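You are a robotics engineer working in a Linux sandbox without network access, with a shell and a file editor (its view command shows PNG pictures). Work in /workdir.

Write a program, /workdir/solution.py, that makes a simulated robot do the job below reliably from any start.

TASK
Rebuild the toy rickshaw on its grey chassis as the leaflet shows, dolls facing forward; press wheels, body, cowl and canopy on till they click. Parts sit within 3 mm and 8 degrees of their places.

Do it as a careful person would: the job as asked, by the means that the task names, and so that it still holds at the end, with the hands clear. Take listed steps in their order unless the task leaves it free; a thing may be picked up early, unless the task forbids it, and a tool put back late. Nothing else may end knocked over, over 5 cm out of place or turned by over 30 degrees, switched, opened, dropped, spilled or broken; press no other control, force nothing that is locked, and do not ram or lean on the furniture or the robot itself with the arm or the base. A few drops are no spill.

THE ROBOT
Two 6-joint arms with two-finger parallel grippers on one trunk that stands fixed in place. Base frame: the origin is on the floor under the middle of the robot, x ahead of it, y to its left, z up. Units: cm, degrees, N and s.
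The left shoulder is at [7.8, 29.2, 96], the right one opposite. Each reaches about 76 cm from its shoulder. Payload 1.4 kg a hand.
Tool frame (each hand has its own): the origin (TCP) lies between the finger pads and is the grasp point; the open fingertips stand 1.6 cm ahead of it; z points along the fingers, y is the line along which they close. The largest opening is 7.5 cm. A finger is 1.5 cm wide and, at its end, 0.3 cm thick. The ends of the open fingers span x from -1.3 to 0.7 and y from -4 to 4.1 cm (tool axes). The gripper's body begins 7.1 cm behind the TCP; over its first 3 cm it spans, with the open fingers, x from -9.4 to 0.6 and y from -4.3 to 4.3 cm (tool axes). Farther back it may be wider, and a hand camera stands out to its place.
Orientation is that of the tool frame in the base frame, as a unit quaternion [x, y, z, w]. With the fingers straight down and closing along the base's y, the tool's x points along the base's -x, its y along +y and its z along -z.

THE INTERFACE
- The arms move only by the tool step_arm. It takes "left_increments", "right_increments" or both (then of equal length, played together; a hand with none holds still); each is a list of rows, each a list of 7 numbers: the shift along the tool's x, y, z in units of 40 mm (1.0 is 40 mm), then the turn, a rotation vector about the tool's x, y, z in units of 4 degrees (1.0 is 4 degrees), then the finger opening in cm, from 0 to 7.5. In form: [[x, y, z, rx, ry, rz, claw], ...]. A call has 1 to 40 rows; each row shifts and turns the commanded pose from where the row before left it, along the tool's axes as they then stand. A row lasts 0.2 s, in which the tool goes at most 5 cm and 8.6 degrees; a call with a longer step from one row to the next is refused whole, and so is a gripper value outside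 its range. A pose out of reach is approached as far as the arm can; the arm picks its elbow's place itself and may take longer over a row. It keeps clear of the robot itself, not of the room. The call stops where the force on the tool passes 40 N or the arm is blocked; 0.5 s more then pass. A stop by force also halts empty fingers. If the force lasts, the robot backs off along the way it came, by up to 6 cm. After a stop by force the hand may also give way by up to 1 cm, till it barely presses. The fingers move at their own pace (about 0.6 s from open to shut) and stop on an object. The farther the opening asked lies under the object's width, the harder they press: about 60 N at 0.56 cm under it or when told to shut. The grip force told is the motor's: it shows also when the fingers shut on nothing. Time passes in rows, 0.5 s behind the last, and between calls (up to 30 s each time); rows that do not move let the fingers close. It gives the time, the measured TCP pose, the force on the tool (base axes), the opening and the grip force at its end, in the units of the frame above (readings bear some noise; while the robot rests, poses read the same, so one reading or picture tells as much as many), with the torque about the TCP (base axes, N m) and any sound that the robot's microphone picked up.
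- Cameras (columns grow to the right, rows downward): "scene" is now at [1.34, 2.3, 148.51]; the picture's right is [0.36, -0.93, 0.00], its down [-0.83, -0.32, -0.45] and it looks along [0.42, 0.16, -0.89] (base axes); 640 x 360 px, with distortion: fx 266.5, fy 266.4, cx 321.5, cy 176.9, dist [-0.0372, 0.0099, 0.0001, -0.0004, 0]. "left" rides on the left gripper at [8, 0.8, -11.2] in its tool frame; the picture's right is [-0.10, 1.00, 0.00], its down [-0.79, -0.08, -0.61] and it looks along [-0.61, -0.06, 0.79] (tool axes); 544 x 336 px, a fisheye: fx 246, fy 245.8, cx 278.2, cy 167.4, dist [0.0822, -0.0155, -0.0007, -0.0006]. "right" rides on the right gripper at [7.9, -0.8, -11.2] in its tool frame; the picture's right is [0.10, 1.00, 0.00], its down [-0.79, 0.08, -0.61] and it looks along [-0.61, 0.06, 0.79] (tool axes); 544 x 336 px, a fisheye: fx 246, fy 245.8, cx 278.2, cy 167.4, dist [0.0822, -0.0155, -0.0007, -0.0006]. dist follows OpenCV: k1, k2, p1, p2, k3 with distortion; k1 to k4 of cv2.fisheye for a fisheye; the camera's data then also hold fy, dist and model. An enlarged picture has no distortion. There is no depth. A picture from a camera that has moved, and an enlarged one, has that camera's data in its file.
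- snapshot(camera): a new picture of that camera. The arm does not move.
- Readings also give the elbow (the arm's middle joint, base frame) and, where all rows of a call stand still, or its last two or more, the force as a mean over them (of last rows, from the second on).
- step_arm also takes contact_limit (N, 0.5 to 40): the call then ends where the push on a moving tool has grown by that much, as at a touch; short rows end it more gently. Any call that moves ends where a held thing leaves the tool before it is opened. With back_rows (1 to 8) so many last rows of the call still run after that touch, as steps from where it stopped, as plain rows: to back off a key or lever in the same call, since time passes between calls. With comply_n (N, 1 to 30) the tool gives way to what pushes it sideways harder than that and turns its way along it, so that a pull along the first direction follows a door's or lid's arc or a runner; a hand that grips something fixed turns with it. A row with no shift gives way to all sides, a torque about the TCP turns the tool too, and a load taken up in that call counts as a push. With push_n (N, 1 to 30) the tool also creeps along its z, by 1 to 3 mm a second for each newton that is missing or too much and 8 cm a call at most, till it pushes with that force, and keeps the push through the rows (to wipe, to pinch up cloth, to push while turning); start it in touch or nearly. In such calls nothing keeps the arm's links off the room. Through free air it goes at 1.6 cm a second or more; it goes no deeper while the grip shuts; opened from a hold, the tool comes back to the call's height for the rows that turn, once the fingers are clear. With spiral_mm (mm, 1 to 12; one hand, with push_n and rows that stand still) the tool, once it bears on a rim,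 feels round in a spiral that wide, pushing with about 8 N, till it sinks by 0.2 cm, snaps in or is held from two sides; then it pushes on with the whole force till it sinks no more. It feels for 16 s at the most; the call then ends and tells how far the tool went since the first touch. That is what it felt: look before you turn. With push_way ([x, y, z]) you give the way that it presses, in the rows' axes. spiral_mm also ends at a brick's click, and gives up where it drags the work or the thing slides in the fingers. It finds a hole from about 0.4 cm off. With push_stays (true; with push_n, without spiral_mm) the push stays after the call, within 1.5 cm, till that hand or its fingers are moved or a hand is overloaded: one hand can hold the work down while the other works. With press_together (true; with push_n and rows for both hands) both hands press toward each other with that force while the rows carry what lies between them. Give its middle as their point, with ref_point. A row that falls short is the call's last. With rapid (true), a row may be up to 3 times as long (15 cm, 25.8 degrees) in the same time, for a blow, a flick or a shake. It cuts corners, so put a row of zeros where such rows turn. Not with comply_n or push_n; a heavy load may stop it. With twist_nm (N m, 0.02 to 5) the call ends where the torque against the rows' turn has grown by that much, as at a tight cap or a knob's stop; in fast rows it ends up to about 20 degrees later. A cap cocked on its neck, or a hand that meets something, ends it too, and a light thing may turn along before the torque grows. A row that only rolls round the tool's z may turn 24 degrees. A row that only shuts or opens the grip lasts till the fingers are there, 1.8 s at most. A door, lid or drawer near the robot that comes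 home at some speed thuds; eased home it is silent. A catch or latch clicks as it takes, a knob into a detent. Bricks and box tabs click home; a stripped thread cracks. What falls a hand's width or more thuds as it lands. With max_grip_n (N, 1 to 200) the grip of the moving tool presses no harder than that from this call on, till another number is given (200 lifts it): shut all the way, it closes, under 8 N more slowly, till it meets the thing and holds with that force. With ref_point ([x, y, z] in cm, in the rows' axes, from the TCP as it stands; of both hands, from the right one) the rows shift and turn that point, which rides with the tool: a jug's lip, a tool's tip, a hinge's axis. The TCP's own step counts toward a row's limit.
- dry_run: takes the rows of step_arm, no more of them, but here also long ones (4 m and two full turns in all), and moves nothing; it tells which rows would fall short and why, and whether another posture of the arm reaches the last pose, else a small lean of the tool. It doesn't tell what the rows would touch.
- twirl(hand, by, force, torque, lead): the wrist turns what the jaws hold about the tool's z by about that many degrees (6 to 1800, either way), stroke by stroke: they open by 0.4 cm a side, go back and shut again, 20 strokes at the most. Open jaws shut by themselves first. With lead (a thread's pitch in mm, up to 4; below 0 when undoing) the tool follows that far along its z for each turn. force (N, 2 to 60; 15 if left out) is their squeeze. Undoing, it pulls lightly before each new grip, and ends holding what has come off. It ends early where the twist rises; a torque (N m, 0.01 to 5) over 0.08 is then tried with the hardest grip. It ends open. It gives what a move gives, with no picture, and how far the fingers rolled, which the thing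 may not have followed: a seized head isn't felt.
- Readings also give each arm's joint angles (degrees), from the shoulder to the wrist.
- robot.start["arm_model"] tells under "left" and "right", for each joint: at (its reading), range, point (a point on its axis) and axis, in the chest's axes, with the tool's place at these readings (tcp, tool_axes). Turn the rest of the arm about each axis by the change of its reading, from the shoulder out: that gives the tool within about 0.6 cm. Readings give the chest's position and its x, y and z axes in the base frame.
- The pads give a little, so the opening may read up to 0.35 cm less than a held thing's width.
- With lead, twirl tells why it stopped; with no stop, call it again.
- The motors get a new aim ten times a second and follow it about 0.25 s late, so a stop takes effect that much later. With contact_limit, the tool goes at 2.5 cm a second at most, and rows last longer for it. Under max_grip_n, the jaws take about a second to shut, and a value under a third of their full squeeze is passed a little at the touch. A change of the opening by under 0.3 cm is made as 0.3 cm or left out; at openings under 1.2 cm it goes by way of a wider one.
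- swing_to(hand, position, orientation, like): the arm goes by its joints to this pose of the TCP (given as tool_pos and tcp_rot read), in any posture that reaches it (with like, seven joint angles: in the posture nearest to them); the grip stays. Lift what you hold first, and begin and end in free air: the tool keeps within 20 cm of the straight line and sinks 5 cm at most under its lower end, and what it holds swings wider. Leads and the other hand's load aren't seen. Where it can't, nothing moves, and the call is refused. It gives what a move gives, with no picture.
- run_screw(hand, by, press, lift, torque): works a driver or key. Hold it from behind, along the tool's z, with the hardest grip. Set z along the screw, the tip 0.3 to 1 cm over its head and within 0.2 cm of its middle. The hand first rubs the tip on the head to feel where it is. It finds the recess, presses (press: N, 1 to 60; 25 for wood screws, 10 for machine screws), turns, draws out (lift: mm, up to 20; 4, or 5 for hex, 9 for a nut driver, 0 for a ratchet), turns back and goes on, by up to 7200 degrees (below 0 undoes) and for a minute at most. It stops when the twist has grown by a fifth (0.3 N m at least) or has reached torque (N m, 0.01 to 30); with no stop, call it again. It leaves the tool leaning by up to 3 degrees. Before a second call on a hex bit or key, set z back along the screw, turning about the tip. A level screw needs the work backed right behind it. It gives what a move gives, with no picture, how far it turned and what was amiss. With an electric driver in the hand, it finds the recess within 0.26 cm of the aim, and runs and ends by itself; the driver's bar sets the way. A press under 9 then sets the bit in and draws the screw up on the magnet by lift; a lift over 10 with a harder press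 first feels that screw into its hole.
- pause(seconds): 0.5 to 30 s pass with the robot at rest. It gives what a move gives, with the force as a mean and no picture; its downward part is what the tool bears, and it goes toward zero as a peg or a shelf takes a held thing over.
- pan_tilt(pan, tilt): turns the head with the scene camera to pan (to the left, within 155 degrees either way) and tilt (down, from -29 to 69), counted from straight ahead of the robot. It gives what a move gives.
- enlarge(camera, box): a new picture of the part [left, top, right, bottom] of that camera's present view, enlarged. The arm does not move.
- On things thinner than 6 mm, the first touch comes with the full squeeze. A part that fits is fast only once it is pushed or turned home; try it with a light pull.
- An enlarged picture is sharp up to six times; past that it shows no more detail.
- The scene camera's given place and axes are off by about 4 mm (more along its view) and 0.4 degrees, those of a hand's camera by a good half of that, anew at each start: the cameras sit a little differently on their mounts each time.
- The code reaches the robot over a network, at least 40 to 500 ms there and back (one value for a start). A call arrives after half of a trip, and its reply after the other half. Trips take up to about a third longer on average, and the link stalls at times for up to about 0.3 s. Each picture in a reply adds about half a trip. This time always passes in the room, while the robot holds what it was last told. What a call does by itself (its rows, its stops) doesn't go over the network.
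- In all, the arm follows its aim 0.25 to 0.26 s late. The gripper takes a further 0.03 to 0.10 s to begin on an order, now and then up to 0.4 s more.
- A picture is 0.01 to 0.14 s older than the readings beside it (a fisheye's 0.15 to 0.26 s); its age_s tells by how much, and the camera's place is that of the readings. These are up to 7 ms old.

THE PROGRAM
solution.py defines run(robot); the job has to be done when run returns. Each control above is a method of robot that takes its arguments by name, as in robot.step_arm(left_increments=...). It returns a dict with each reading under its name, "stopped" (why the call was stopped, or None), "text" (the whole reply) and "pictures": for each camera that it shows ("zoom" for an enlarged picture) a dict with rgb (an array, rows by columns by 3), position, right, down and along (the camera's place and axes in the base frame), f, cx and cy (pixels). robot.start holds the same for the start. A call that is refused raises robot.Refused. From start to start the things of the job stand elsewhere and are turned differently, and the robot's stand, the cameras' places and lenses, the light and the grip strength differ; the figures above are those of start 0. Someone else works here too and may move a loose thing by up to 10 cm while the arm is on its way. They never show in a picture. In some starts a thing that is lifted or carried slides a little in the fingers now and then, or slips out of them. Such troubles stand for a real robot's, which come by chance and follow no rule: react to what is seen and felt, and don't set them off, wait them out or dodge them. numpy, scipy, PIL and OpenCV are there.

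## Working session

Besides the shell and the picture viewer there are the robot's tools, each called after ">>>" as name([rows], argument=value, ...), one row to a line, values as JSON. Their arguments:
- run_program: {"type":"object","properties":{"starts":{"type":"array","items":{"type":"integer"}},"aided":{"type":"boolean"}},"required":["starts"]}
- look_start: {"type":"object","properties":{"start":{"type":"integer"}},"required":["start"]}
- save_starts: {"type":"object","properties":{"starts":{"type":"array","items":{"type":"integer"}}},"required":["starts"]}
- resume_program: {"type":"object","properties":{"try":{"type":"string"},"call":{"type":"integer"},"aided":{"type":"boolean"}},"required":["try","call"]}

Start 0 reads:
clock: 0.0
left_tool_pos: [28.35, 17.66, 101.42]
left_tcp_rot: [0.001, 1.0, -0.002, 0.0]
left_contact_force: [0.3, 0.1, 0.6]
left_moment: [-0.01, 0.01, 0.07]
left_width: 7.49
left_gripper_force: 0.0
left_joint angles: [24.7, 5.2, 0.0, 91.3, 83.4, 89.9, 24.6]
left_elbow: [10.0, 28.18, 122.3]
right_tool_pos: [28.94, -41.61, 95.6]
right_tcp_rot: [0.001, 1.0, -0.004, -0.002]
right_contact_force: [-0.2, -0.2, 0.4]
right_moment: [-0.02, -0.02, -0.02]
right_width: 7.49
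right_gripper_force: 0.1
right_joint angles: [-22.8, 5.7, 0.0, 104.1, 70.2, 90.5, -22.7]
right_elbow: [10.29, -31.82, 122.3]
chest position: [-0.01, -0.01, 96.01]
chest axes: [[1.0, 0.0, 0.0], [0.0, 1.0, 0.0], [0.0, 0.0, 1.0]]
head pan, tilt: [21.2, 62.9]
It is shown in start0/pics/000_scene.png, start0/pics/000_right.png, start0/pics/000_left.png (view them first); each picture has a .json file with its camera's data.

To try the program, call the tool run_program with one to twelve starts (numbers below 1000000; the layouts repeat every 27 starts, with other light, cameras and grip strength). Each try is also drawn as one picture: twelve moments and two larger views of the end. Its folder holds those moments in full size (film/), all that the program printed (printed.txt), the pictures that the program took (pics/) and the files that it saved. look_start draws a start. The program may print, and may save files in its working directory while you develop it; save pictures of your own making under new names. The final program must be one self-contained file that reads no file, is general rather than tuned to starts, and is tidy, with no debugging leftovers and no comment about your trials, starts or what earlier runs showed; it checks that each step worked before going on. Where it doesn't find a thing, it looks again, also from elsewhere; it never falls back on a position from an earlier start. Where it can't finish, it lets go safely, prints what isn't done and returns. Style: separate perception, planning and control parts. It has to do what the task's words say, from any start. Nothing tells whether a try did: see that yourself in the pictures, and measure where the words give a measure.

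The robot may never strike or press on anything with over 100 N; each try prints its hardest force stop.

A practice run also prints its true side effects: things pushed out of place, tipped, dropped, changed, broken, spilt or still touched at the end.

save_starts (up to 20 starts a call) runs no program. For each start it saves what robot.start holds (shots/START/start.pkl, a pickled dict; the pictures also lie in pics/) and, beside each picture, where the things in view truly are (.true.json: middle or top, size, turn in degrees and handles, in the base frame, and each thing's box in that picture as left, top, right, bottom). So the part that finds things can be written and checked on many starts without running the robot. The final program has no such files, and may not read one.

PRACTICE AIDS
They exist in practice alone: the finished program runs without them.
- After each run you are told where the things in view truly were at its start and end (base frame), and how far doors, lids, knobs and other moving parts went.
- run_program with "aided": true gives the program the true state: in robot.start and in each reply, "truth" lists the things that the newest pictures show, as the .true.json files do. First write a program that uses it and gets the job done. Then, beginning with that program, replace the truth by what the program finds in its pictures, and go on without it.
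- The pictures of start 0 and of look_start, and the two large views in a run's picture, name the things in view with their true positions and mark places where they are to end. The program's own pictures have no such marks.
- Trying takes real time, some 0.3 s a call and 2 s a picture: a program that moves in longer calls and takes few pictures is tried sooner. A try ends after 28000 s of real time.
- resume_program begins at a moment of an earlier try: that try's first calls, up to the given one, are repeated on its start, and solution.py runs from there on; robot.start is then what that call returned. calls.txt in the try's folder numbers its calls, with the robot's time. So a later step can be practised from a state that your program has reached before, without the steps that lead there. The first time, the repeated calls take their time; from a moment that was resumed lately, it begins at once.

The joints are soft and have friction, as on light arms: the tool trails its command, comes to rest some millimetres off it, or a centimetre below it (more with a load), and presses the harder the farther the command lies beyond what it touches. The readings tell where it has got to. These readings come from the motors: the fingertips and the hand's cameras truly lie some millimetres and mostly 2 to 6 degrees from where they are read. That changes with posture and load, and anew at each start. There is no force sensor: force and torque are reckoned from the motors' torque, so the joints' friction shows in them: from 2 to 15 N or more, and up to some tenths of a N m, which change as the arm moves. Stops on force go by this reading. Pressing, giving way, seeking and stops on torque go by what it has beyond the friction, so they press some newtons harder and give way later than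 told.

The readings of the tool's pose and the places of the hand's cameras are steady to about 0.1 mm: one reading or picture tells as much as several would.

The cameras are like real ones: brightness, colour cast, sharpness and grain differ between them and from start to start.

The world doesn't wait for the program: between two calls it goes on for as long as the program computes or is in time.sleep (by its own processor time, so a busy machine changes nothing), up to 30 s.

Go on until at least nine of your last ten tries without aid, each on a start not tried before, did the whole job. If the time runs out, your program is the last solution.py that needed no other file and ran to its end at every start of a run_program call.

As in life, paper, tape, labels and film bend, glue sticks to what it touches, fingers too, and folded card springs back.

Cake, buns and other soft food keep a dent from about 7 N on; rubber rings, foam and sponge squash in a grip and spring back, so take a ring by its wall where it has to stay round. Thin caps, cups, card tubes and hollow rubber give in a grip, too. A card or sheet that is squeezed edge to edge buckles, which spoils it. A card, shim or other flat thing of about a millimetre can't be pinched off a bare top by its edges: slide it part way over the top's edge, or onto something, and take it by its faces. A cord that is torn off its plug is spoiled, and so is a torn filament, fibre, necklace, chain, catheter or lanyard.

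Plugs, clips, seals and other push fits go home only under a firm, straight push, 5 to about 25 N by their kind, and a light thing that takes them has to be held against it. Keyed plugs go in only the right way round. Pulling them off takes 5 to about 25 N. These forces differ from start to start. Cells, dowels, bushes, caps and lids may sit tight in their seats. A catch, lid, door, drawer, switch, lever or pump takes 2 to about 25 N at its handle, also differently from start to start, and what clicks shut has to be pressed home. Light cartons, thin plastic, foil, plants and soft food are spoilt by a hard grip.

```bash
cd /workdir; ls -laR . | head -50; cat start0/pics/*.json; nproc; free -g; python3 -c "import cv2, scipy, numpy; print(cv2.__version__, scipy.__version__, numpy.__version__)"
```

```text
.:
total 16
drwxr-xr-x  4 agent agent 4096 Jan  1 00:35 .
drwxr-xr-x 22 root  root  4096 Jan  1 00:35 ..
drwxr-xr-x  2 agent agent 4096 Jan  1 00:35 pics
drwxr-xr-x  3 agent agent 4096 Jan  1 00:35 start0

./pics:
total 8
drwxr-xr-x 2 agent agent 4096 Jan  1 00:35 .
drwxr-xr-x 4 agent agent 4096 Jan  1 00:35 ..

./start0:
total 12
drwxr-xr-x 3 agent agent 4096 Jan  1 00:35 .
drwxr-xr-x 4 agent agent 4096 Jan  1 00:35 ..
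drwxr-xr-x 2 agent agent 4096 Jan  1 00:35 pics

./start0/pics:
total 856
drwxr-xr-x 2 agent agent   4096 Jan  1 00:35 .
drwxr-xr-x 3 agent agent   4096 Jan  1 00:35 ..
-rw-r--r-- 1 agent agent    270 Jan  1  1970 000_left.json
-rw-r--r-- 1 agent agent 260805 Jan  1  1970 000_left.png
-rw-r--r-- 1 agent agent    276 Jan  1  1970 000_right.json
-rw-r--r-- 1 agent agent 299037 Jan  1  1970 000_right.png
-rw-r--r-- 1 agent agent    272 Jan  1  1970 000_scene.json
-rw-r--r-- 1 agent agent 289956 Jan  1  1970 000_scene.png
{"position": [20.38, 18.45, 112.55], "right": [0.099, 0.995, -0.002], "down": [0.7864, -0.0769, 0.613], "along": [0.6098, -0.0623, -0.7901], "f": 246.0, "cx": 278.2, "cy": 167.4, "fy": 245.8, "dist": [0.0822, -0.0155, -0.0007, -0.0006], "model": "fisheye", "age_s": 0.2}{"position": [21.04, -42.18, 106.83], "right": [-0.0959, 0.9954, -0.0072], "down": [0.7894, 0.0805, 0.6085], "along": [0.6063, 0.0527, -0.7935], "f": 246.0, "cx": 278.2, "cy": 167.4, "fy": 245.8, "dist": [0.0822, -0.0155, -0.0007, -0.0006], "model": "fisheye", "age_s": 0.255}{"position": [1.34, 2.3, 148.51], "right": [0.3612, -0.9325, 0.0], "down": [-0.8304, -0.3217, -0.4548], "along": [0.4241, 0.1643, -0.8906], "f": 266.5, "cx": 321.5, "cy": 176.9, "fy": 266.4, "dist": [-0.0372, 0.0099, 0.0001, -0.0004, 0], "model": "radial", "age_s": 0.025}2
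               total        used        free      shared  buff/cache   available
Mem:               3           0           3           0           0           3
Swap:              0           0           0
4.12.0 1.16.1 2.3.5
```

View /workdir/start0/pics/000_scene.png

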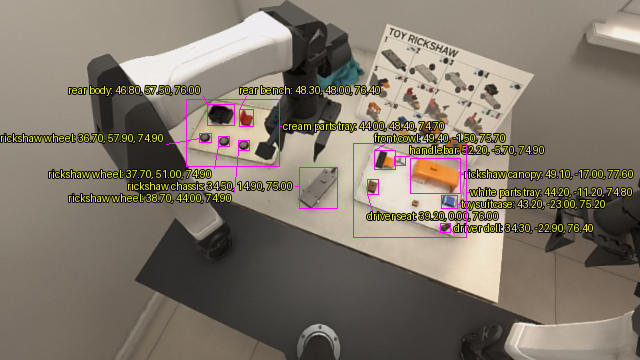

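View /workdir/start0/pics/000_right.png

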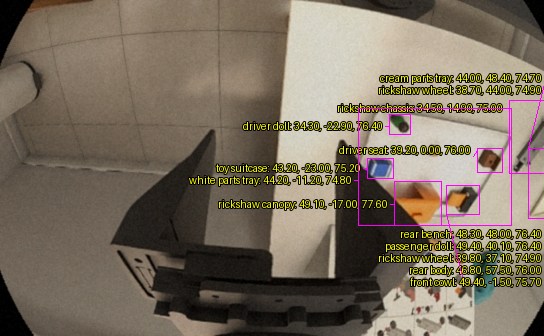

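View /workdir/start0/pics/000_left.png

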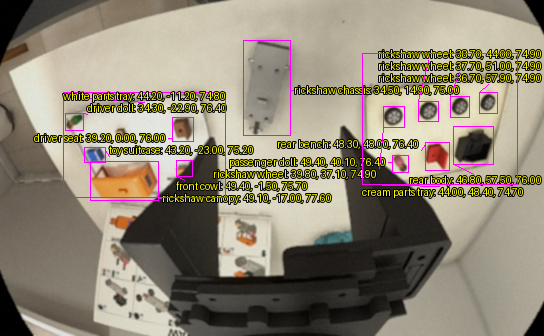

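>>> save_starts(starts=[0,1,2,3,4,5,6,7,8,9,10,11,12,13])

```text
shots/0: start.pkl, pics/000_scene.true.json, pics/000_right.true.json, pics/000_left.true.json
shots/1: start.pkl, pics/000_scene.true.json, pics/000_right.true.json, pics/000_left.true.json
shots/2: start.pkl, pics/000_scene.true.json, pics/000_right.true.json, pics/000_left.true.json
shots/3: start.pkl, pics/000_scene.true.json, pics/000_right.true.json, pics/000_left.true.json
shots/4: start.pkl, pics/000_scene.true.json, pics/000_right.true.json, pics/000_left.true.json
shots/5: start.pkl, pics/000_scene.true.json, pics/000_right.true.json, pics/000_left.true.json
shots/6: start.pkl, pics/000_scene.true.json, pics/000_right.true.json, pics/000_left.true.json
shots/7: start.pkl, pics/000_scene.true.json, pics/000_right.true.json, pics/000_left.true.json
shots/8: start.pkl, pics/000_scene.true.json, pics/000_right.true.json, pics/000_left.true.json
shots/9: start.pkl, pics/000_scene.true.json, pics/000_right.true.json, pics/000_left.true.json
shots/10: start.pkl, pics/000_scene.true.json, pics/000_right.true.json, pics/000_left.true.json
shots/11: start.pkl, pics/000_scene.true.json, pics/000_right.true.json, pics/000_left.true.json
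shots/12: start.pkl, pics/000_scene.true.json, pics/000_right.true.json, pics/000_left.true.json
shots/13: start.pkl, pics/000_scene.true.json, pics/000_right.true.json, pics/000_left.true.json
```

>>> look_start(start=1)

```text
clock: 0.0
left_tool_pos: [27.81, 43.58, 100.07]
left_tcp_rot: [-0.001, 1.0, 0.003, 0.0]
left_contact_force: [-0.4, 0.3, -0.5]
left_moment: [0.04, 0.0, -0.01]
left_width: 7.5
left_gripper_force: 0.1
left_joint angles: [-27.2, 4.8, 0.0, 94.8, 80.1, 90.4, -27.1]
left_elbow: [9.8, 31.9, 122.3]
right_tool_pos: [33.74, -20.39, 95.91]
right_tcp_rot: [-0.001, 1.0, 0.001, -0.002]
right_contact_force: [0.1, 0.2, 0.0]
right_moment: [0.0, -0.03, 0.0]
right_width: 7.5
right_gripper_force: 0.2
right_joint angles: [16.6, 14.1, 0.0, 93.5, 72.5, 89.8, 16.5]
right_elbow: [14.1, -27.58, 121.6]
chest position: [-0.01, -0.01, 96.01]
chest axes: [[1.0, -0.0004, 0.0], [0.0004, 1.0, 0.0], [0.0, 0.0, 1.0]]
pictures: runs/002_start1/pics/000_scene.png, runs/002_start1/pics/000_right.png, runs/002_start1/pics/000_left.png
```

```bash
cd /workdir; cat shots/0/pics/000_scene.true.json; echo; cat shots/0/pics/000_left.true.json; echo; python3 -c "
import pickle
d=pickle.load(open('shots/0/start.pkl','rb'))
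for k,v in d.items():
    if k=='pictures':
        for c,p in v.items(): print(c,{a:(b if a!='rgb' else b.shape) for a,b in p.items()})
    else: print(k,repr(v))
"; pip list 2>/dev/null; which gcc g++ cc clang
```

```text
{"time_s": 0.0, "things": [{"name": "rickshaw chassis", "centre": [34.5, 14.9, 75.0], "size": [15.7, 5.0, 2.0], "yaw": -17.0, "tilt": 0, "foot_top_z": [74.0, 76.0], "box": [299, 167, 337, 208]}, {"name": "rear bench", "centre": [48.3, 48.0, 76.4], "size": [2.9, 4.1, 4.0], "yaw": -82.0, "tilt": 0, "foot_top_z": [74.4, 78.4], "box": [239, 109, 253, 126]}, {"name": "passenger doll", "centre": [49.4, 40.1, 76.4], "size": [1.8, 1.8, 4.0], "yaw": -82.0, "tilt": 0, "foot_top_z": [74.4, 78.4]}, {"name": "driver seat", "centre": [39.2, 0.0, 76.0], "size": [2.7, 3.0, 3.2], "yaw": -91.0, "tilt": 0, "foot_top_z": [74.4, 77.6], "box": [367, 179, 378, 194]}, {"name": "driver doll", "centre": [34.3, -22.9, 76.4], "size": [1.8, 1.8, 4.0], "yaw": 77.0, "tilt": 0, "foot_top_z": [74.4, 78.4], "box": [440, 223, 450, 232]}, {"name": "handlebar", "centre": [52.2, -5.7, 74.9], "size": [1.0, 3.4, 2.7], "yaw": -90.0, "tilt": 90, "foot_top_z": [74.2, 75.6], "box": [394, 156, 405, 165]}, {"name": "toy suitcase", "centre": [43.2, -23.0, 75.2], "size": [3.8, 2.6, 1.6], "yaw": 90.0, "tilt": 0, "foot_top_z": [74.4, 76.0], "box": [441, 195, 457, 208]}, {"name": "rickshaw wheel", "centre": [36.7, 57.9, 74.9], "size": [3.4, 3.4, 1.1], "yaw": -82.0, "tilt": 0, "foot_top_z": [74.4, 75.5], "box": [199, 133, 211, 142]}, {"name": "rickshaw wheel", "centre": [37.7, 51.0, 74.9], "size": [3.4, 3.4, 1.1], "yaw": -82.0, "tilt": 0, "foot_top_z": [74.4, 75.5], "box": [218, 136, 229, 146]}, {"name": "rickshaw wheel", "centre": [38.7, 44.0, 74.9], "size": [3.4, 3.4, 1.1], "yaw": -82.0, "tilt": 0,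 "foot_top_z": [74.4, 75.5], "box": [238, 140, 249, 150]}, {"name": "rickshaw wheel", "centre": [39.8, 37.1, 74.9], "size": [3.4, 3.4, 1.1], "yaw": -82.0, "tilt": 0, "foot_top_z": [74.4, 75.5]}, {"name": "rear body", "centre": [46.8, 57.5, 76.0], "size": [7.3, 7.4, 3.2], "yaw": -82.0, "tilt": 0, "foot_top_z": [74.4, 77.6], "box": [207, 104, 234, 125]}, {"name": "front cowl", "centre": [49.4, -1.5, 75.7], "size": [5.3, 5.0, 2.7], "yaw": -91.0, "tilt": 0, "foot_top_z": [74.4, 77.1], "box": [374, 150, 395, 169]}, {"name": "rickshaw canopy", "centre": [49.1, -17.0, 77.6], "size": [13.2, 5.7, 6.4], "yaw": -91.0, "tilt": 0, "foot_top_z": [74.4, 80.8], "box": [410, 158, 460, 193]}, {"name": "white parts tray", "centre": [44.2, -11.2, 74.8], "size": [31.0, 22.0, 1.6], "yaw": -91.0, "tilt": 0, "foot_top_z": [74.0, 75.6], "box": [353, 143, 466, 237]}, {"name": "cream parts tray", "centre": [44.0, 48.4, 74.7], "size": [31.0, 22.0, 1.4], "yaw": -82.0, "tilt": 0, "foot_top_z": [74.0, 75.4], "box": [186, 99, 279, 166]}]}
{"time_s": 0.0, "things": [{"name": "rickshaw chassis", "centre": [34.5, 14.9, 75.0], "size": [15.7, 5.0, 2.0], "yaw": -17.0, "tilt": 0, "foot_top_z": [74.0, 76.0], "box": [243, 40, 290, 135]}, {"name": "rear bench", "centre": [48.3, 48.0, 76.4], "size": [2.9, 4.1, 4.0], "yaw": -82.0, "tilt": 0, "foot_top_z": [74.4, 78.4], "box": [425, 142, 449, 170]}, {"name": "passenger doll", "centre": [49.4, 40.1, 76.4], "size": [1.8, 1.8, 4.0], "yaw": -82.0, "tilt": 0, "foot_top_z": [74.4, 78.4], "box": [392, 155, 408, 172]}, {"name": "driver seat", "centre": [39.2, 0.0, 76.0], "size": [2.7, 3.0, 3.2], "yaw": -91.0, "tilt": 0, "foot_top_z": [74.4, 77.6], "box": [172, 117, 193, 141]}, {"name": "driver doll", "centre": [34.3, -22.9, 76.4], "size": [1.8, 1.8, 4.0], "yaw": 77.0, "tilt":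 0, "foot_top_z": [74.4, 78.4], "box": [65, 113, 83, 130]}, {"name": "handlebar", "centre": [52.2, -5.7, 74.9], "size": [1.0, 3.4, 2.7], "yaw": -90.0, "tilt": 90, "foot_top_z": [74.2, 75.6]}, {"name": "toy suitcase", "centre": [43.2, -23.0, 75.2], "size": [3.8, 2.6, 1.6], "yaw": 90.0, "tilt": 0, "foot_top_z": [74.4, 76.0], "box": [84, 147, 105, 162]}, {"name": "rickshaw wheel", "centre": [36.7, 57.9, 74.9], "size": [3.4, 3.4, 1.1], "yaw": -82.0, "tilt": 0, "foot_top_z": [74.4, 75.5], "box": [479, 92, 497, 113]}, {"name": "rickshaw wheel", "centre": [37.7, 51.0, 74.9], "size": [3.4, 3.4, 1.1], "yaw": -82.0, "tilt": 0, "foot_top_z": [74.4, 75.5], "box": [450, 96, 469, 117]}, {"name": "rickshaw wheel", "centre": [38.7, 44.0, 74.9], "size": [3.4, 3.4, 1.1], "yaw": -82.0, "tilt": 0, "foot_top_z": [74.4, 75.5], "box": [418, 101, 438, 121]}, {"name": "rickshaw wheel", "centre": [39.8, 37.1, 74.9], "size": [3.4, 3.4, 1.1], "yaw": -82.0, "tilt": 0, "foot_top_z": [74.4, 75.5], "box": [383, 106, 404, 127]}, {"name": "rear body", "centre": [46.8, 57.5, 76.0], "size": [7.3, 7.4, 3.2], "yaw": -82.0, "tilt": 0, "foot_top_z": [74.4, 77.6], "box": [453, 126, 493, 164]}, {"name": "front cowl", "centre": [49.4, -1.5, 75.7], "size": [5.3, 5.0, 2.7], "yaw": -91.0, "tilt": 0, "foot_top_z": [74.4, 77.1], "box": [176, 160, 192, 176]}, {"name": "rickshaw canopy", "centre": [49.1, -17.0, 77.6], "size": [13.2, 5.7, 6.4], "yaw": -91.0, "tilt": 0, "foot_top_z": [74.4, 80.8], "box": [90, 161, 158, 200]}, {"name": "white parts tray", "centre": [44.2, -11.2, 74.8], "size": [31.0, 22.0, 1.6], "yaw": -91.0, "tilt": 0, "foot_top_z": [74.0, 75.6], "box": [63, 92, 225, 197]}, {"name": "cream parts tray", "centre": [44.0, 48.4, 74.7], "size": [31.0, 22.0, 1.4], "yaw": -82.0, "tilt": 0, "foot_top_z": [74.0, 75.4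], "box": [362, 53, 517, 184]}]}
stopped None
text 'clock: 0.0\nleft_tool_pos: [28.35, 17.66, 101.42]\nleft_tcp_rot: [0.001, 1.0, -0.002, 0.0]\nleft_contact_force: [0.3, 0.1, 0.6]\nleft_moment: [-0.01, 0.01, 0.07]\nleft_width: 7.49\nleft_gripper_force: 0.0\nleft_joint angles: [24.7, 5.2, 0.0, 91.3, 83.4, 89.9, 24.6]\nleft_elbow: [10.0, 28.18, 122.3]\nright_tool_pos: [28.94, -41.61, 95.6]\nright_tcp_rot: [0.001, 1.0, -0.004, -0.002]\nright_contact_force: [-0.2, -0.2, 0.4]\nright_moment: [-0.02, -0.02, -0.02]\nright_width: 7.49\nright_gripper_force: 0.1\nright_joint angles: [-22.8, 5.7, 0.0, 104.1, 70.2, 90.5, -22.7]\nright_elbow: [10.29, -31.82, 122.3]\nchest position: [-0.01, -0.01, 96.01]\nchest axes: [[1.0, 0.0, 0.0], [0.0, 1.0, 0.0], [0.0, 0.0, 1.0]]\nhead pan, tilt: [21.2, 62.9]'
clock 0.0
left_tool_pos [28.35, 17.66, 101.42]
left_tcp_rot [0.001, 1.0, -0.002, 0.0]
left_contact_force [0.3, 0.1, 0.6]
left_moment [-0.01, 0.01, 0.07]
left_width 7.49
left_gripper_force 0.0
left_joint angles [24.7, 5.2, 0.0, 91.3, 83.4, 89.9, 24.6]
left_elbow [10.0, 28.18, 122.3]
right_tool_pos [28.94, -41.61, 95.6]
right_tcp_rot [0.001, 1.0, -0.004, -0.002]
right_contact_force [-0.2, -0.2, 0.4]
right_moment [-0.02, -0.02, -0.02]
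right_width 7.49
right_gripper_force 0.1
right_joint angles [-22.8, 5.7, 0.0, 104.1, 70.2, 90.5, -22.7]
right_elbow [10.29, -31.82, 122.3]
chest position [-0.01, -0.01, 96.01]
chest axes [[1.0, 0.0, 0.0], [0.0, 1.0, 0.0], [0.0, 0.0, 1.0]]
head pan, tilt [21.2, 62.9]
scene {'position': array([  1.34,   2.3 , 148.51]), 'right': array([ 0.3612, -0.9325,  0.    ]), 'down': array([-0.8304, -0.3217, -0.4548]), 'along': array([ 0.4241,  0.1643, -0.8906]), 'f': 266.5, 'cx': 321.5, 'cy': 176.9, 'fy': 266.4, 'dist': array([-0.0372,  0.0099,  0.0001, -0.0004,  0.    ]), 'model': 'radial', 'age_s': 0.025, 'rgb': (360, 640, 3)}
right {'position': array([ 21.04, -42.18, 106.83]), 'right': array([-0.0959,  0.9954, -0.0072]), 'down': array([0.7894, 0.0805, 0.6085]), 'along': array([ 0.6063,  0.0527, -0.7935]), 'f': 246.0, 'cx': 278.2, 'cy': 167.4, 'fy': 245.8, 'dist': array([ 0.0822, -0.0155, -0.0007, -0.0006]), 'model': 'fisheye', 'age_s': 0.255, 'rgb': (336, 544, 3)}
left {'position': array([ 20.38,  18.45, 112.55]), 'right': array([ 0.099,  0.995, -0.002]), 'down': array([ 0.7864, -0.0769,  0.613 ]), 'along': array([ 0.6098, -0.0623, -0.7901]), 'f': 246.0, 'cx': 278.2, 'cy': 167.4, 'fy': 245.8, 'dist': array([ 0.0822, -0.0155, -0.0007, -0.0006]), 'model': 'fisheye', 'age_s': 0.2, 'rgb': (336, 544, 3)}
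arm_model {'left': {'at': [24.68, 5.22, 0.0, 91.32, 83.35, 89.87, 24.58], 'range': [[-148.0, 173.0], [-88.0, 118.0], [0.0, 0.0], [2.0, 175.0], [-88.0, 88.0], [2.0, 178.0], [-118.0, 118.0]], 'point': [[6.0, 30.0, -4.09], [7.82, 29.16, 0.0], [7.82, 29.16, 0.0], [10.0, 28.16, 26.29], [32.73, 17.71, 29.46], [36.34, 16.06, 22.07], [32.75, 17.7, 18.53]], 'axis': [[0.0, 0.0, -1.0], [0.4176, 0.9086, 0.0], [0.0, 0.0, 0.0], [0.4176, 0.9086, 0.0], [0.4176, 0.9086, 0.0], [0.9086, -0.4176, 0.0019], [-0.0008, 0.0028, 1.0]], 'slides': [False, False, False, False, False, False, False], 'tcp': [28.36, 17.67, 5.43], 'tool_axes': [[-1.0, 0.0019, -0.0008], [0.0019, 1.0, -0.0028], [0.0008, -0.0028, -1.0]]}, 'right': {'at': [-22.76, 5.71, 0.0, 104.12, 70.17, 90.52, -22.66], 'range': [[-148.0, 173.0], [-88.0, 118.0], [0.0, 0.0], [2.0, 175.0], [-88.0, 88.0], [2.0, 178.0], [-118.0, 118.0]], 'point': [[6.0, -30.0, -4.09], [7.85, -30.77, 0.0], [7.85, -30.77, 0.0], [10.27, -31.79, 26.27], [33.4, -41.49, 23.6], [37.04, -43.02, 16.2], [33.38, -41.52, 12.67]], 'axis': [[0.0, 0.0, 1.0], [0.3868, 0.9222, 0.0], [0.0, 0.0, 0.0], [0.3868, 0.9222, 0.0], [0.3868, 0.9222, 0.0], [-0.9222, 0.3868, 0.0], [-0.0036, -0.0084, -1.0]], 'slides': [False, False, False, False, False, False, False], 'tcp': [28.94, -41.62, -0.41], 'tool_axes': [[-1.0, 0.0018, 0.0036], [0.0018, 1.0, -0.0084], [-0.0036, -0.0084, -1.0]]}}which: no gcc in (/usr/local/sbin:/usr/local/bin:/usr/sbin:/usr/bin:/sbin:/bin)
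which: no g++ in (/usr/local/sbin:/usr/local/bin:/usr/sbin:/usr/bin:/sbin:/bin)
which: no cc in (/usr/local/sbin:/usr/local/bin:/usr/sbin:/usr/bin:/sbin:/bin)
which: no clang in (/usr/local/sbin:/usr/local/bin:/usr/sbin:/usr/bin:/sbin:/bin)
```

View /workdir/runs/002_start1/pics/000_scene.png

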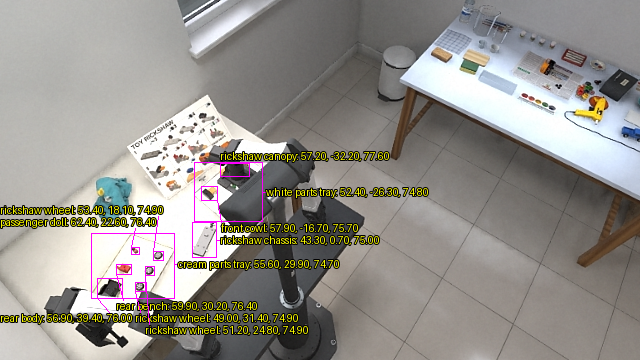

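>>> save_starts(starts=[14,15,16])

```text
shots/14: start.pkl, pics/000_scene.true.json, pics/000_right.true.json, pics/000_left.true.json
shots/15: start.pkl, pics/000_scene.true.json, pics/000_right.true.json, pics/000_left.true.json
shots/16: start.pkl, pics/000_scene.true.json, pics/000_right.true.json, pics/000_left.true.json
```

```bash
cd /workdir; pip list 2>/dev/null; python3 -m pip list 2>/dev/null; python3 --version; cat > solution.py <<'EOF'
import numpy as np
def run(robot):
    print(robot.start.keys())
    for box in [[360,20,540,140],[370,20,460,90],[440,40,540,110],[360,70,450,130],[430,80,520,150],[285,160,355,215],[350,140,470,240],[185,95,285,165]]:
        r = robot.enlarge(camera="scene", box=box)
        p = r["pictures"]["zoom"]
        print({k:(v if k!='rgb' else v.shape) for k,v in p.items()})
        print(r["text"])
    r = robot.enlarge(camera="left", box=[220,30,320,140])
    p = r["pictures"]["zoom"]
    print({k:(v if k!='rgb' else v.shape) for k,v in p.items()})
    print(r.keys())
EOF
python3 - <<'EOF'
import json,glob
for s in range(14):
    T={}
    for c in ['scene','left','right']:
        for t in json.load(open(f'/workdir/shots/{s}/pics/000_{c}.true.json'))['things']:
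            T[(t['name'],tuple(t['centre']))]=t
    print('---',s)
    for k in sorted(T): print('  ',k[0],T[k]['centre'],T[k]['size'],T[k]['yaw'],T[k]['tilt'])
    if s>3: break
EOF
```

```text
Python 3.13.15
--- 0
   cream parts tray [44.0, 48.4, 74.7] [31.0, 22.0, 1.4] -82.0 0
   driver doll [34.3, -22.9, 76.4] [1.8, 1.8, 4.0] 77.0 0
   driver seat [39.2, 0.0, 76.0] [2.7, 3.0, 3.2] -91.0 0
   front cowl [49.4, -1.5, 75.7] [5.3, 5.0, 2.7] -91.0 0
   handlebar [52.2, -5.7, 74.9] [1.0, 3.4, 2.7] -90.0 90
   passenger doll [49.4, 40.1, 76.4] [1.8, 1.8, 4.0] -82.0 0
   rear bench [48.3, 48.0, 76.4] [2.9, 4.1, 4.0] -82.0 0
   rear body [46.8, 57.5, 76.0] [7.3, 7.4, 3.2] -82.0 0
   rickshaw canopy [49.1, -17.0, 77.6] [13.2, 5.7, 6.4] -91.0 0
   rickshaw chassis [34.5, 14.9, 75.0] [15.7, 5.0, 2.0] -17.0 0
   rickshaw wheel [36.7, 57.9, 74.9] [3.4, 3.4, 1.1] -82.0 0
   rickshaw wheel [37.7, 51.0, 74.9] [3.4, 3.4, 1.1] -82.0 0
   rickshaw wheel [38.7, 44.0, 74.9] [3.4, 3.4, 1.1] -82.0 0
   rickshaw wheel [39.8, 37.1, 74.9] [3.4, 3.4, 1.1] -82.0 0
   toy suitcase [43.2, -23.0, 75.2] [3.8, 2.6, 1.6] 90.0 0
   white parts tray [44.2, -11.2, 74.8] [31.0, 22.0, 1.6] -91.0 0
--- 1
   cream parts tray [55.6, 29.9, 74.7] [31.0, 22.0, 1.4] -72.0 0
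   driver doll [51.7, -25.6, 76.4] [1.8, 1.8, 4.0] 43.0 0
   driver seat [47.8, -14.9, 76.0] [2.7, 3.0, 3.2] -93.0 0
   front cowl [57.9, -16.7, 75.7] [5.3, 5.0, 2.7] -93.0 0
   handlebar [66.3, -20.1, 74.5] [1.0, 3.4, 2.7] -92.0 90
   passenger doll [62.4, 22.6, 76.4] [1.8, 1.8, 4.0] -72.0 0
   rear bench [59.9, 30.2, 76.4] [2.9, 4.1, 4.0] -72.0 0
   rear body [56.9, 39.4, 76.0] [7.3, 7.4, 3.2] -72.0 0
   rickshaw canopy [57.2, -32.2, 77.6] [13.2, 5.7, 6.4] -93.0 0
   rickshaw chassis [43.3, 0.7, 75.0] [15.7, 5.0, 2.0] -69.0 0
   rickshaw wheel [46.8, 38.1, 74.9] [3.4, 3.4, 1.1] -72.0 0
   rickshaw wheel [49.0, 31.4, 74.9] [3.4, 3.4, 1.1] -72.0 0
   rickshaw wheel [51.2, 24.8, 74.9] [3.4, 3.4, 1.1] -72.0 0
   rickshaw wheel [53.4, 18.1, 74.9] [3.4, 3.4, 1.1] -72.0 0
   toy suitcase [44.3, -32.2, 75.2] [3.8, 2.6, 1.6] 169.0 0
   white parts tray [52.4, -26.3, 74.8] [31.0, 22.0, 1.6] -93.0 0
--- 2
   cream parts tray [51.0, 49.4, 74.7] [31.0, 22.0, 1.4] -93.0 0
   driver doll [54.8, -3.6, 76.4] [1.8, 1.8, 4.0] -3.0 0
   driver seat [41.7, 2.8, 76.0] [2.7, 3.0, 3.2] -91.0 0
   front cowl [51.9, 1.3, 75.7] [5.3, 5.0, 2.7] -91.0 0
   handlebar [60.6, -10.3, 75.3] [1.0, 3.4, 2.7] 164.0 0
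   passenger doll [54.7, 40.2, 76.4] [1.8, 1.8, 4.0] -93.0 0
   rear bench [55.1, 48.2, 76.4] [2.9, 4.1, 4.0] -93.0 0
   rear body [55.7, 57.8, 76.0] [7.3, 7.4, 3.2] -93.0 0
   rickshaw canopy [49.2, -12.7, 77.6] [13.2, 5.7, 6.4] 102.0 0
   rickshaw chassis [54.4, 16.6, 75.0] [15.7, 5.0, 2.0] -177.0 0
   rickshaw wheel [44.6, 39.3, 74.9] [3.4, 3.4, 1.1] -93.0 0
   rickshaw wheel [45.0, 46.3, 74.9] [3.4, 3.4, 1.1] -93.0 0
   rickshaw wheel [45.4, 53.2, 74.9] [3.4, 3.4, 1.1] -93.0 0
   toy suitcase [41.4, -18.3, 75.2] [3.8, 2.6, 1.6] -91.0 0
   white parts tray [46.7, -8.4, 74.8] [31.0, 22.0, 1.6] -91.0 0
--- 3
   driver doll [72.4, -21.3, 76.0] [1.8, 1.8, 4.0] -57.0 0
   driver seat [52.4, -7.9, 76.0] [2.7, 3.0, 3.2] -93.0 0
   front cowl [62.5, -9.8, 75.7] [5.3, 5.0, 2.7] -93.0 0
   handlebar [66.4, -26.4, 75.7] [1.0, 3.4, 2.7] 50.0 0
   passenger doll [63.3, 31.1, 76.4] [1.8, 1.8, 4.0] -92.0 0
   rear bench [63.6, 39.1, 76.4] [2.9, 4.1, 4.0] -92.0 0
   rear body [63.8, 48.8, 76.0] [7.3, 7.4, 3.2] -92.0 0
   rickshaw canopy [48.0, -31.0, 77.5] [13.2, 5.7, 6.4] -106.0 3
   rickshaw chassis [49.1, 14.6, 75.0] [15.7, 5.0, 2.0] 33.0 0
   rickshaw wheel [53.3, 29.9, 74.9] [3.4, 3.4, 1.1] -92.0 0
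   rickshaw wheel [53.5, 36.9, 74.9] [3.4, 3.4, 1.1] -92.0 0
   rickshaw wheel [53.7, 43.9, 74.9] [3.4, 3.4, 1.1] -92.0 0
   rickshaw wheel [53.9, 50.9, 74.9] [3.4, 3.4, 1.1] -92.0 0
   toy suitcase [49.2, -16.7, 75.2] [3.8, 2.6, 1.6] -18.0 0
   white parts tray [57.0, -19.3, 74.8] [31.0, 22.0, 1.6] -93.0 0
--- 4
   cream parts tray [46.3, 46.6, 74.7] [31.0, 22.0, 1.4] -80.0 0
   driver doll [57.6, -12.6, 76.0] [1.8, 1.8, 4.0] 25.0 0
   driver seat [37.7, -0.4, 76.0] [2.7, 3.0, 3.2] -90.0 0
   front cowl [47.9, -1.7, 75.7] [5.3, 5.0, 2.7] -90.0 0
   handlebar [40.1, -23.0, 75.7] [1.0, 3.4, 2.7] 132.0 0
   passenger doll [51.9, 38.4, 76.4] [1.8, 1.8, 4.0] -80.0 0
   rear bench [50.6, 46.3, 76.4] [2.9, 4.1, 4.0] -80.0 0
   rear body [49.0, 55.8, 76.0] [7.3, 7.4, 3.2] -80.0 0
   rickshaw canopy [48.5, -15.0, 77.6] [13.2, 5.7, 6.4] 81.0 0
   rickshaw chassis [50.2, 14.2, 75.0] [15.7, 5.0, 2.0] 122.0 0
   rickshaw wheel [38.8, 55.9, 74.9] [3.4, 3.4, 1.1] -80.0 0
   rickshaw wheel [40.0, 49.0, 74.9] [3.4, 3.4, 1.1] -80.0 0
   rickshaw wheel [41.2, 42.1, 74.9] [3.4, 3.4, 1.1] -80.0 0
   rickshaw wheel [42.3, 35.2, 74.9] [3.4, 3.4, 1.1] -80.0 0
   toy suitcase [36.5, -9.4, 75.2] [3.8, 2.6, 1.6] -23.0 0
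   white parts tray [42.9, -11.5, 74.8] [31.0, 22.0, 1.6] -90.0 0
```

>>> run_program(starts=[0], aided=true)

```text
start 0: the program ran to its end; ended at 2 s after 9 calls; force stops 0; side effects: none; picture: runs/004_start0/film.png
truly, at the start (base frame, cm): rickshaw chassis middle [34.5, 14.9, 75.0], turned -17.0 degrees; rear bench middle [48.3, 48.0, 76.4], turned -82.0 degrees; passenger doll middle [49.4, 40.1, 76.4], turned -82.0 degrees; driver seat middle [39.2, 0.0, 76.0], turned -91.0 degrees; driver doll middle [34.3, -22.9, 76.4], turned 77.0 degrees; handlebar middle [52.2, -5.7, 74.9], turned -90.0 degrees; toy suitcase middle [43.2, -23.0, 75.2], turned 90.0 degrees; rickshaw wheel middle [36.7, 57.9, 74.9], turned -82.0 degrees; rickshaw wheel middle [37.7, 51.0, 74.9], turned -82.0 degrees; rickshaw wheel middle [38.7, 44.0, 74.9], turned -82.0 degrees; rickshaw wheel middle [39.8, 37.1, 74.9], turned -82.0 degrees; rear body middle [46.8, 57.5, 76.0], turned -82.0 degrees; front cowl middle [49.4, -1.5, 75.7], turned -91.0 degrees; rickshaw canopy middle [49.1, -17.0, 77.6], turned -91.0 degrees; white parts tray middle [44.2, -11.2, 74.8], turned -91.0 degrees; cream parts tray middle [44.0, 48.4, 74.7], turned -82.0 degrees
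truly, at the end (base frame, cm): rickshaw chassis middle [34.5, 14.9, 75.0], turned -17.0 degrees; rear bench middle [48.3, 48.0, 76.4], turned -82.0 degrees; passenger doll middle [49.4, 40.1, 76.4], turned -82.0 degrees; driver seat middle [39.2, 0.0, 76.0], turned -91.0 degrees; driver doll middle [34.3, -22.9, 76.4], turned 77.0 degrees; handlebar middle [52.2, -5.7, 74.9], turned -90.0 degrees; toy suitcase middle [43.2, -23.0, 75.2], turned 90.0 degrees; rickshaw wheel middle [36.7, 57.9, 74.9], turned -82.0 degrees; rickshaw wheel middle [37.7, 51.0, 74.9], turned -82.0 degrees; rickshaw wheel middle [38.7, 44.0, 74.9], turned -82.0 degrees; rickshaw wheel middle [39.8, 37.1, 74.9], turned -82.0 degrees; rear body middle [46.8, 57.5, 76.0], turned -82.0 degrees; front cowl middle [49.4, -1.5, 75.7], turned -91.0 degrees; rickshaw canopy middle [49.1, -17.0, 77.6], turned -91.0 degrees; white parts tray middle [44.2, -11.2, 74.8], turned -91.0 degrees; cream parts tray middle [44.0, 48.4, 74.7], turned -82.0 degrees
x and cy of its own
{'position': array([  1.34,   2.3 , 148.51]), 'right': array([ 0.3612, -0.9325,  0.    ]), 'down': array([-0.8304, -0.3217, -0.4548]), 'along': array([ 0.4241,  0.1643, -0.8906]), 'f': 1310.1, 'cx': -147.6, 'cy': 787.8, 'age_s': 0.029, 'rgb': (358, 640, 3)}
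4.92 times; it has an f, cx and cy of its own
{'position': array([  1.34,   2.3 , 148.51]), 'right': array([ 0.3612, -0.9325,  0.    ]), 'down': array([-0.8304, -0.3217, -0.4548]), 'along': array([ 0.4241,  0.1643, -0.8906]), 'f': 1301.0, 'cx': -521.3, 'cy': 688.1, 'age_s': 0.036, 'rgb': (358, 640, 3)}
4.88 times; it has an f, cx and cy of its own
{'position': array([  1.34,   2.3 , 148.51]), 'right': array([ 0.3612, -0.9325,  0.    ]), 'down': array([-0.8304, -0.3217, -0.4548]), 'along': array([ 0.4241,  0.1643, -0.8906]), 'f': 1555.0, 'cx': -173.1, 'cy': 632.8, 'age_s': 0.034, 'rgb': (358, 640, 3)}
5.83 times; it has an f, cx and cy of its own
{'position': array([  1.34,   2.3 , 148.51]), 'right': array([ 0.3612, -0.9325,  0.    ]), 'down': array([-0.8304, -0.3217, -0.4548]), 'along': array([ 0.4241,  0.1643, -0.8906]), 'f': 1325.5, 'cx': -457.0, 'cy': 493.3, 'age_s': 0.031, 'rgb': (358, 640, 3)}
4.97 times; it has an f, cx and cy of its own
{'position': array([  1.34,   2.3 , 148.51]), 'right': array([ 0.3612, -0.9325,  0.    ]), 'down': array([-0.8304, -0.3217, -0.4548]), 'along': array([ 0.4241,  0.1643, -0.8906]), 'f': 1732.6, 'cx': 329.8, 'cy': 110.0, 'age_s': 0.048, 'rgb': (358, 640, 3)}
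6.50 times; it has an f, cx and cy of its own
{'position': array([  1.34,   2.3 , 148.51]), 'right': array([ 0.3612, -0.9325,  0.    ]), 'down': array([-0.8304, -0.3217, -0.4548]), 'along': array([ 0.4241,  0.1643, -0.8906]), 'f': 942.6, 'cx': 3.3, 'cy': 132.0, 'age_s': 0.029, 'rgb': (358, 640, 3)}
3.54 times; it has an f, cx and cy of its own
{'position': array([  1.34,   2.3 , 148.51]), 'right': array([ 0.3612, -0.9325,  0.    ]), 'down': array([-0.8304, -0.3217, -0.4548]), 'along': array([ 0.4241,  0.1643, -0.8906]), 'f': 1344.6, 'cx': 760.5, 'cy': 418.4, 'age_s': 0.026, 'rgb': (358, 640, 3)}
5.05 times; it has an f, cx and cy of its own
{'position': array([ 20.38,  18.45, 112.55]), 'right': array([ 0.0989,  0.9951, -0.0022]), 'down': array([ 0.7863, -0.0768,  0.613 ]), 'along': array([ 0.6098, -0.0623, -0.7901]), 'f': 1074.4, 'cx': 312.4, 'cy': 663.8, 'age_s': 0.202, 'rgb': (544, 544, 3)}
dict_keys(['stopped', 'text', '4.37 times; it has an f, cx and cy of its own', 'truth', 'pictures'])
```

```bash
cd /workdir; ls runs/004_start0 runs/004_start0/pics runs/004_start0/film; cat runs/004_start0/calls.txt; python3 - <<'EOF'
import cv2,glob,numpy as np
fs=sorted(glob.glob('runs/004_start0/pics/*zoom*.png'))
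print(fs)
ims=[cv2.imread(f) for f in fs]
cv2.imwrite('/tmp/a.png',np.vstack([np.hstack(ims[1:3]),np.hstack(ims[3:5])]))
cv2.imwrite('/tmp/b.png',np.vstack([np.hstack([ims[0],ims[5]]),np.hstack(ims[6:8])]))
EOF
```

```text
runs/004_start0:
calls.txt
film
film.png
pics
printed.txt
solution.py

runs/004_start0/film:
00_0s.png
01_0s.png
02_0s.png
03_0s.png
04_0s.png
05_0s.png
06_2s.png
07_2s.png
08_2s.png
09_2s.png
10_2s.png
11_2s.png

runs/004_start0/pics:
000_left.json
000_left.png
000_right.json
000_right.png
000_scene.json
000_scene.png
001_zoom.json
001_zoom.png
002_zoom.json
002_zoom.png
003_zoom.json
003_zoom.png
004_zoom.json
004_zoom.png
005_zoom.json
005_zoom.png
006_zoom.json
006_zoom.png
007_zoom.json
007_zoom.png
008_zoom.json
008_zoom.png
009_zoom.json
009_zoom.png
1 0.1 s enlarge
2 0.4 s enlarge
3 0.6 s enlarge
4 0.8 s enlarge
5 1.1 s enlarge
6 1.3 s enlarge
7 1.6 s enlarge
8 1.8 s enlarge
9 2.1 s enlarge
['runs/004_start0/pics/001_zoom.png', 'runs/004_start0/pics/002_zoom.png', 'runs/004_start0/pics/003_zoom.png', 'runs/004_start0/pics/004_zoom.png', 'runs/004_start0/pics/005_zoom.png', 'runs/004_start0/pics/006_zoom.png', 'runs/004_start0/pics/007_zoom.png', 'runs/004_start0/pics/008_zoom.png', 'runs/004_start0/pics/009_zoom.png']
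```

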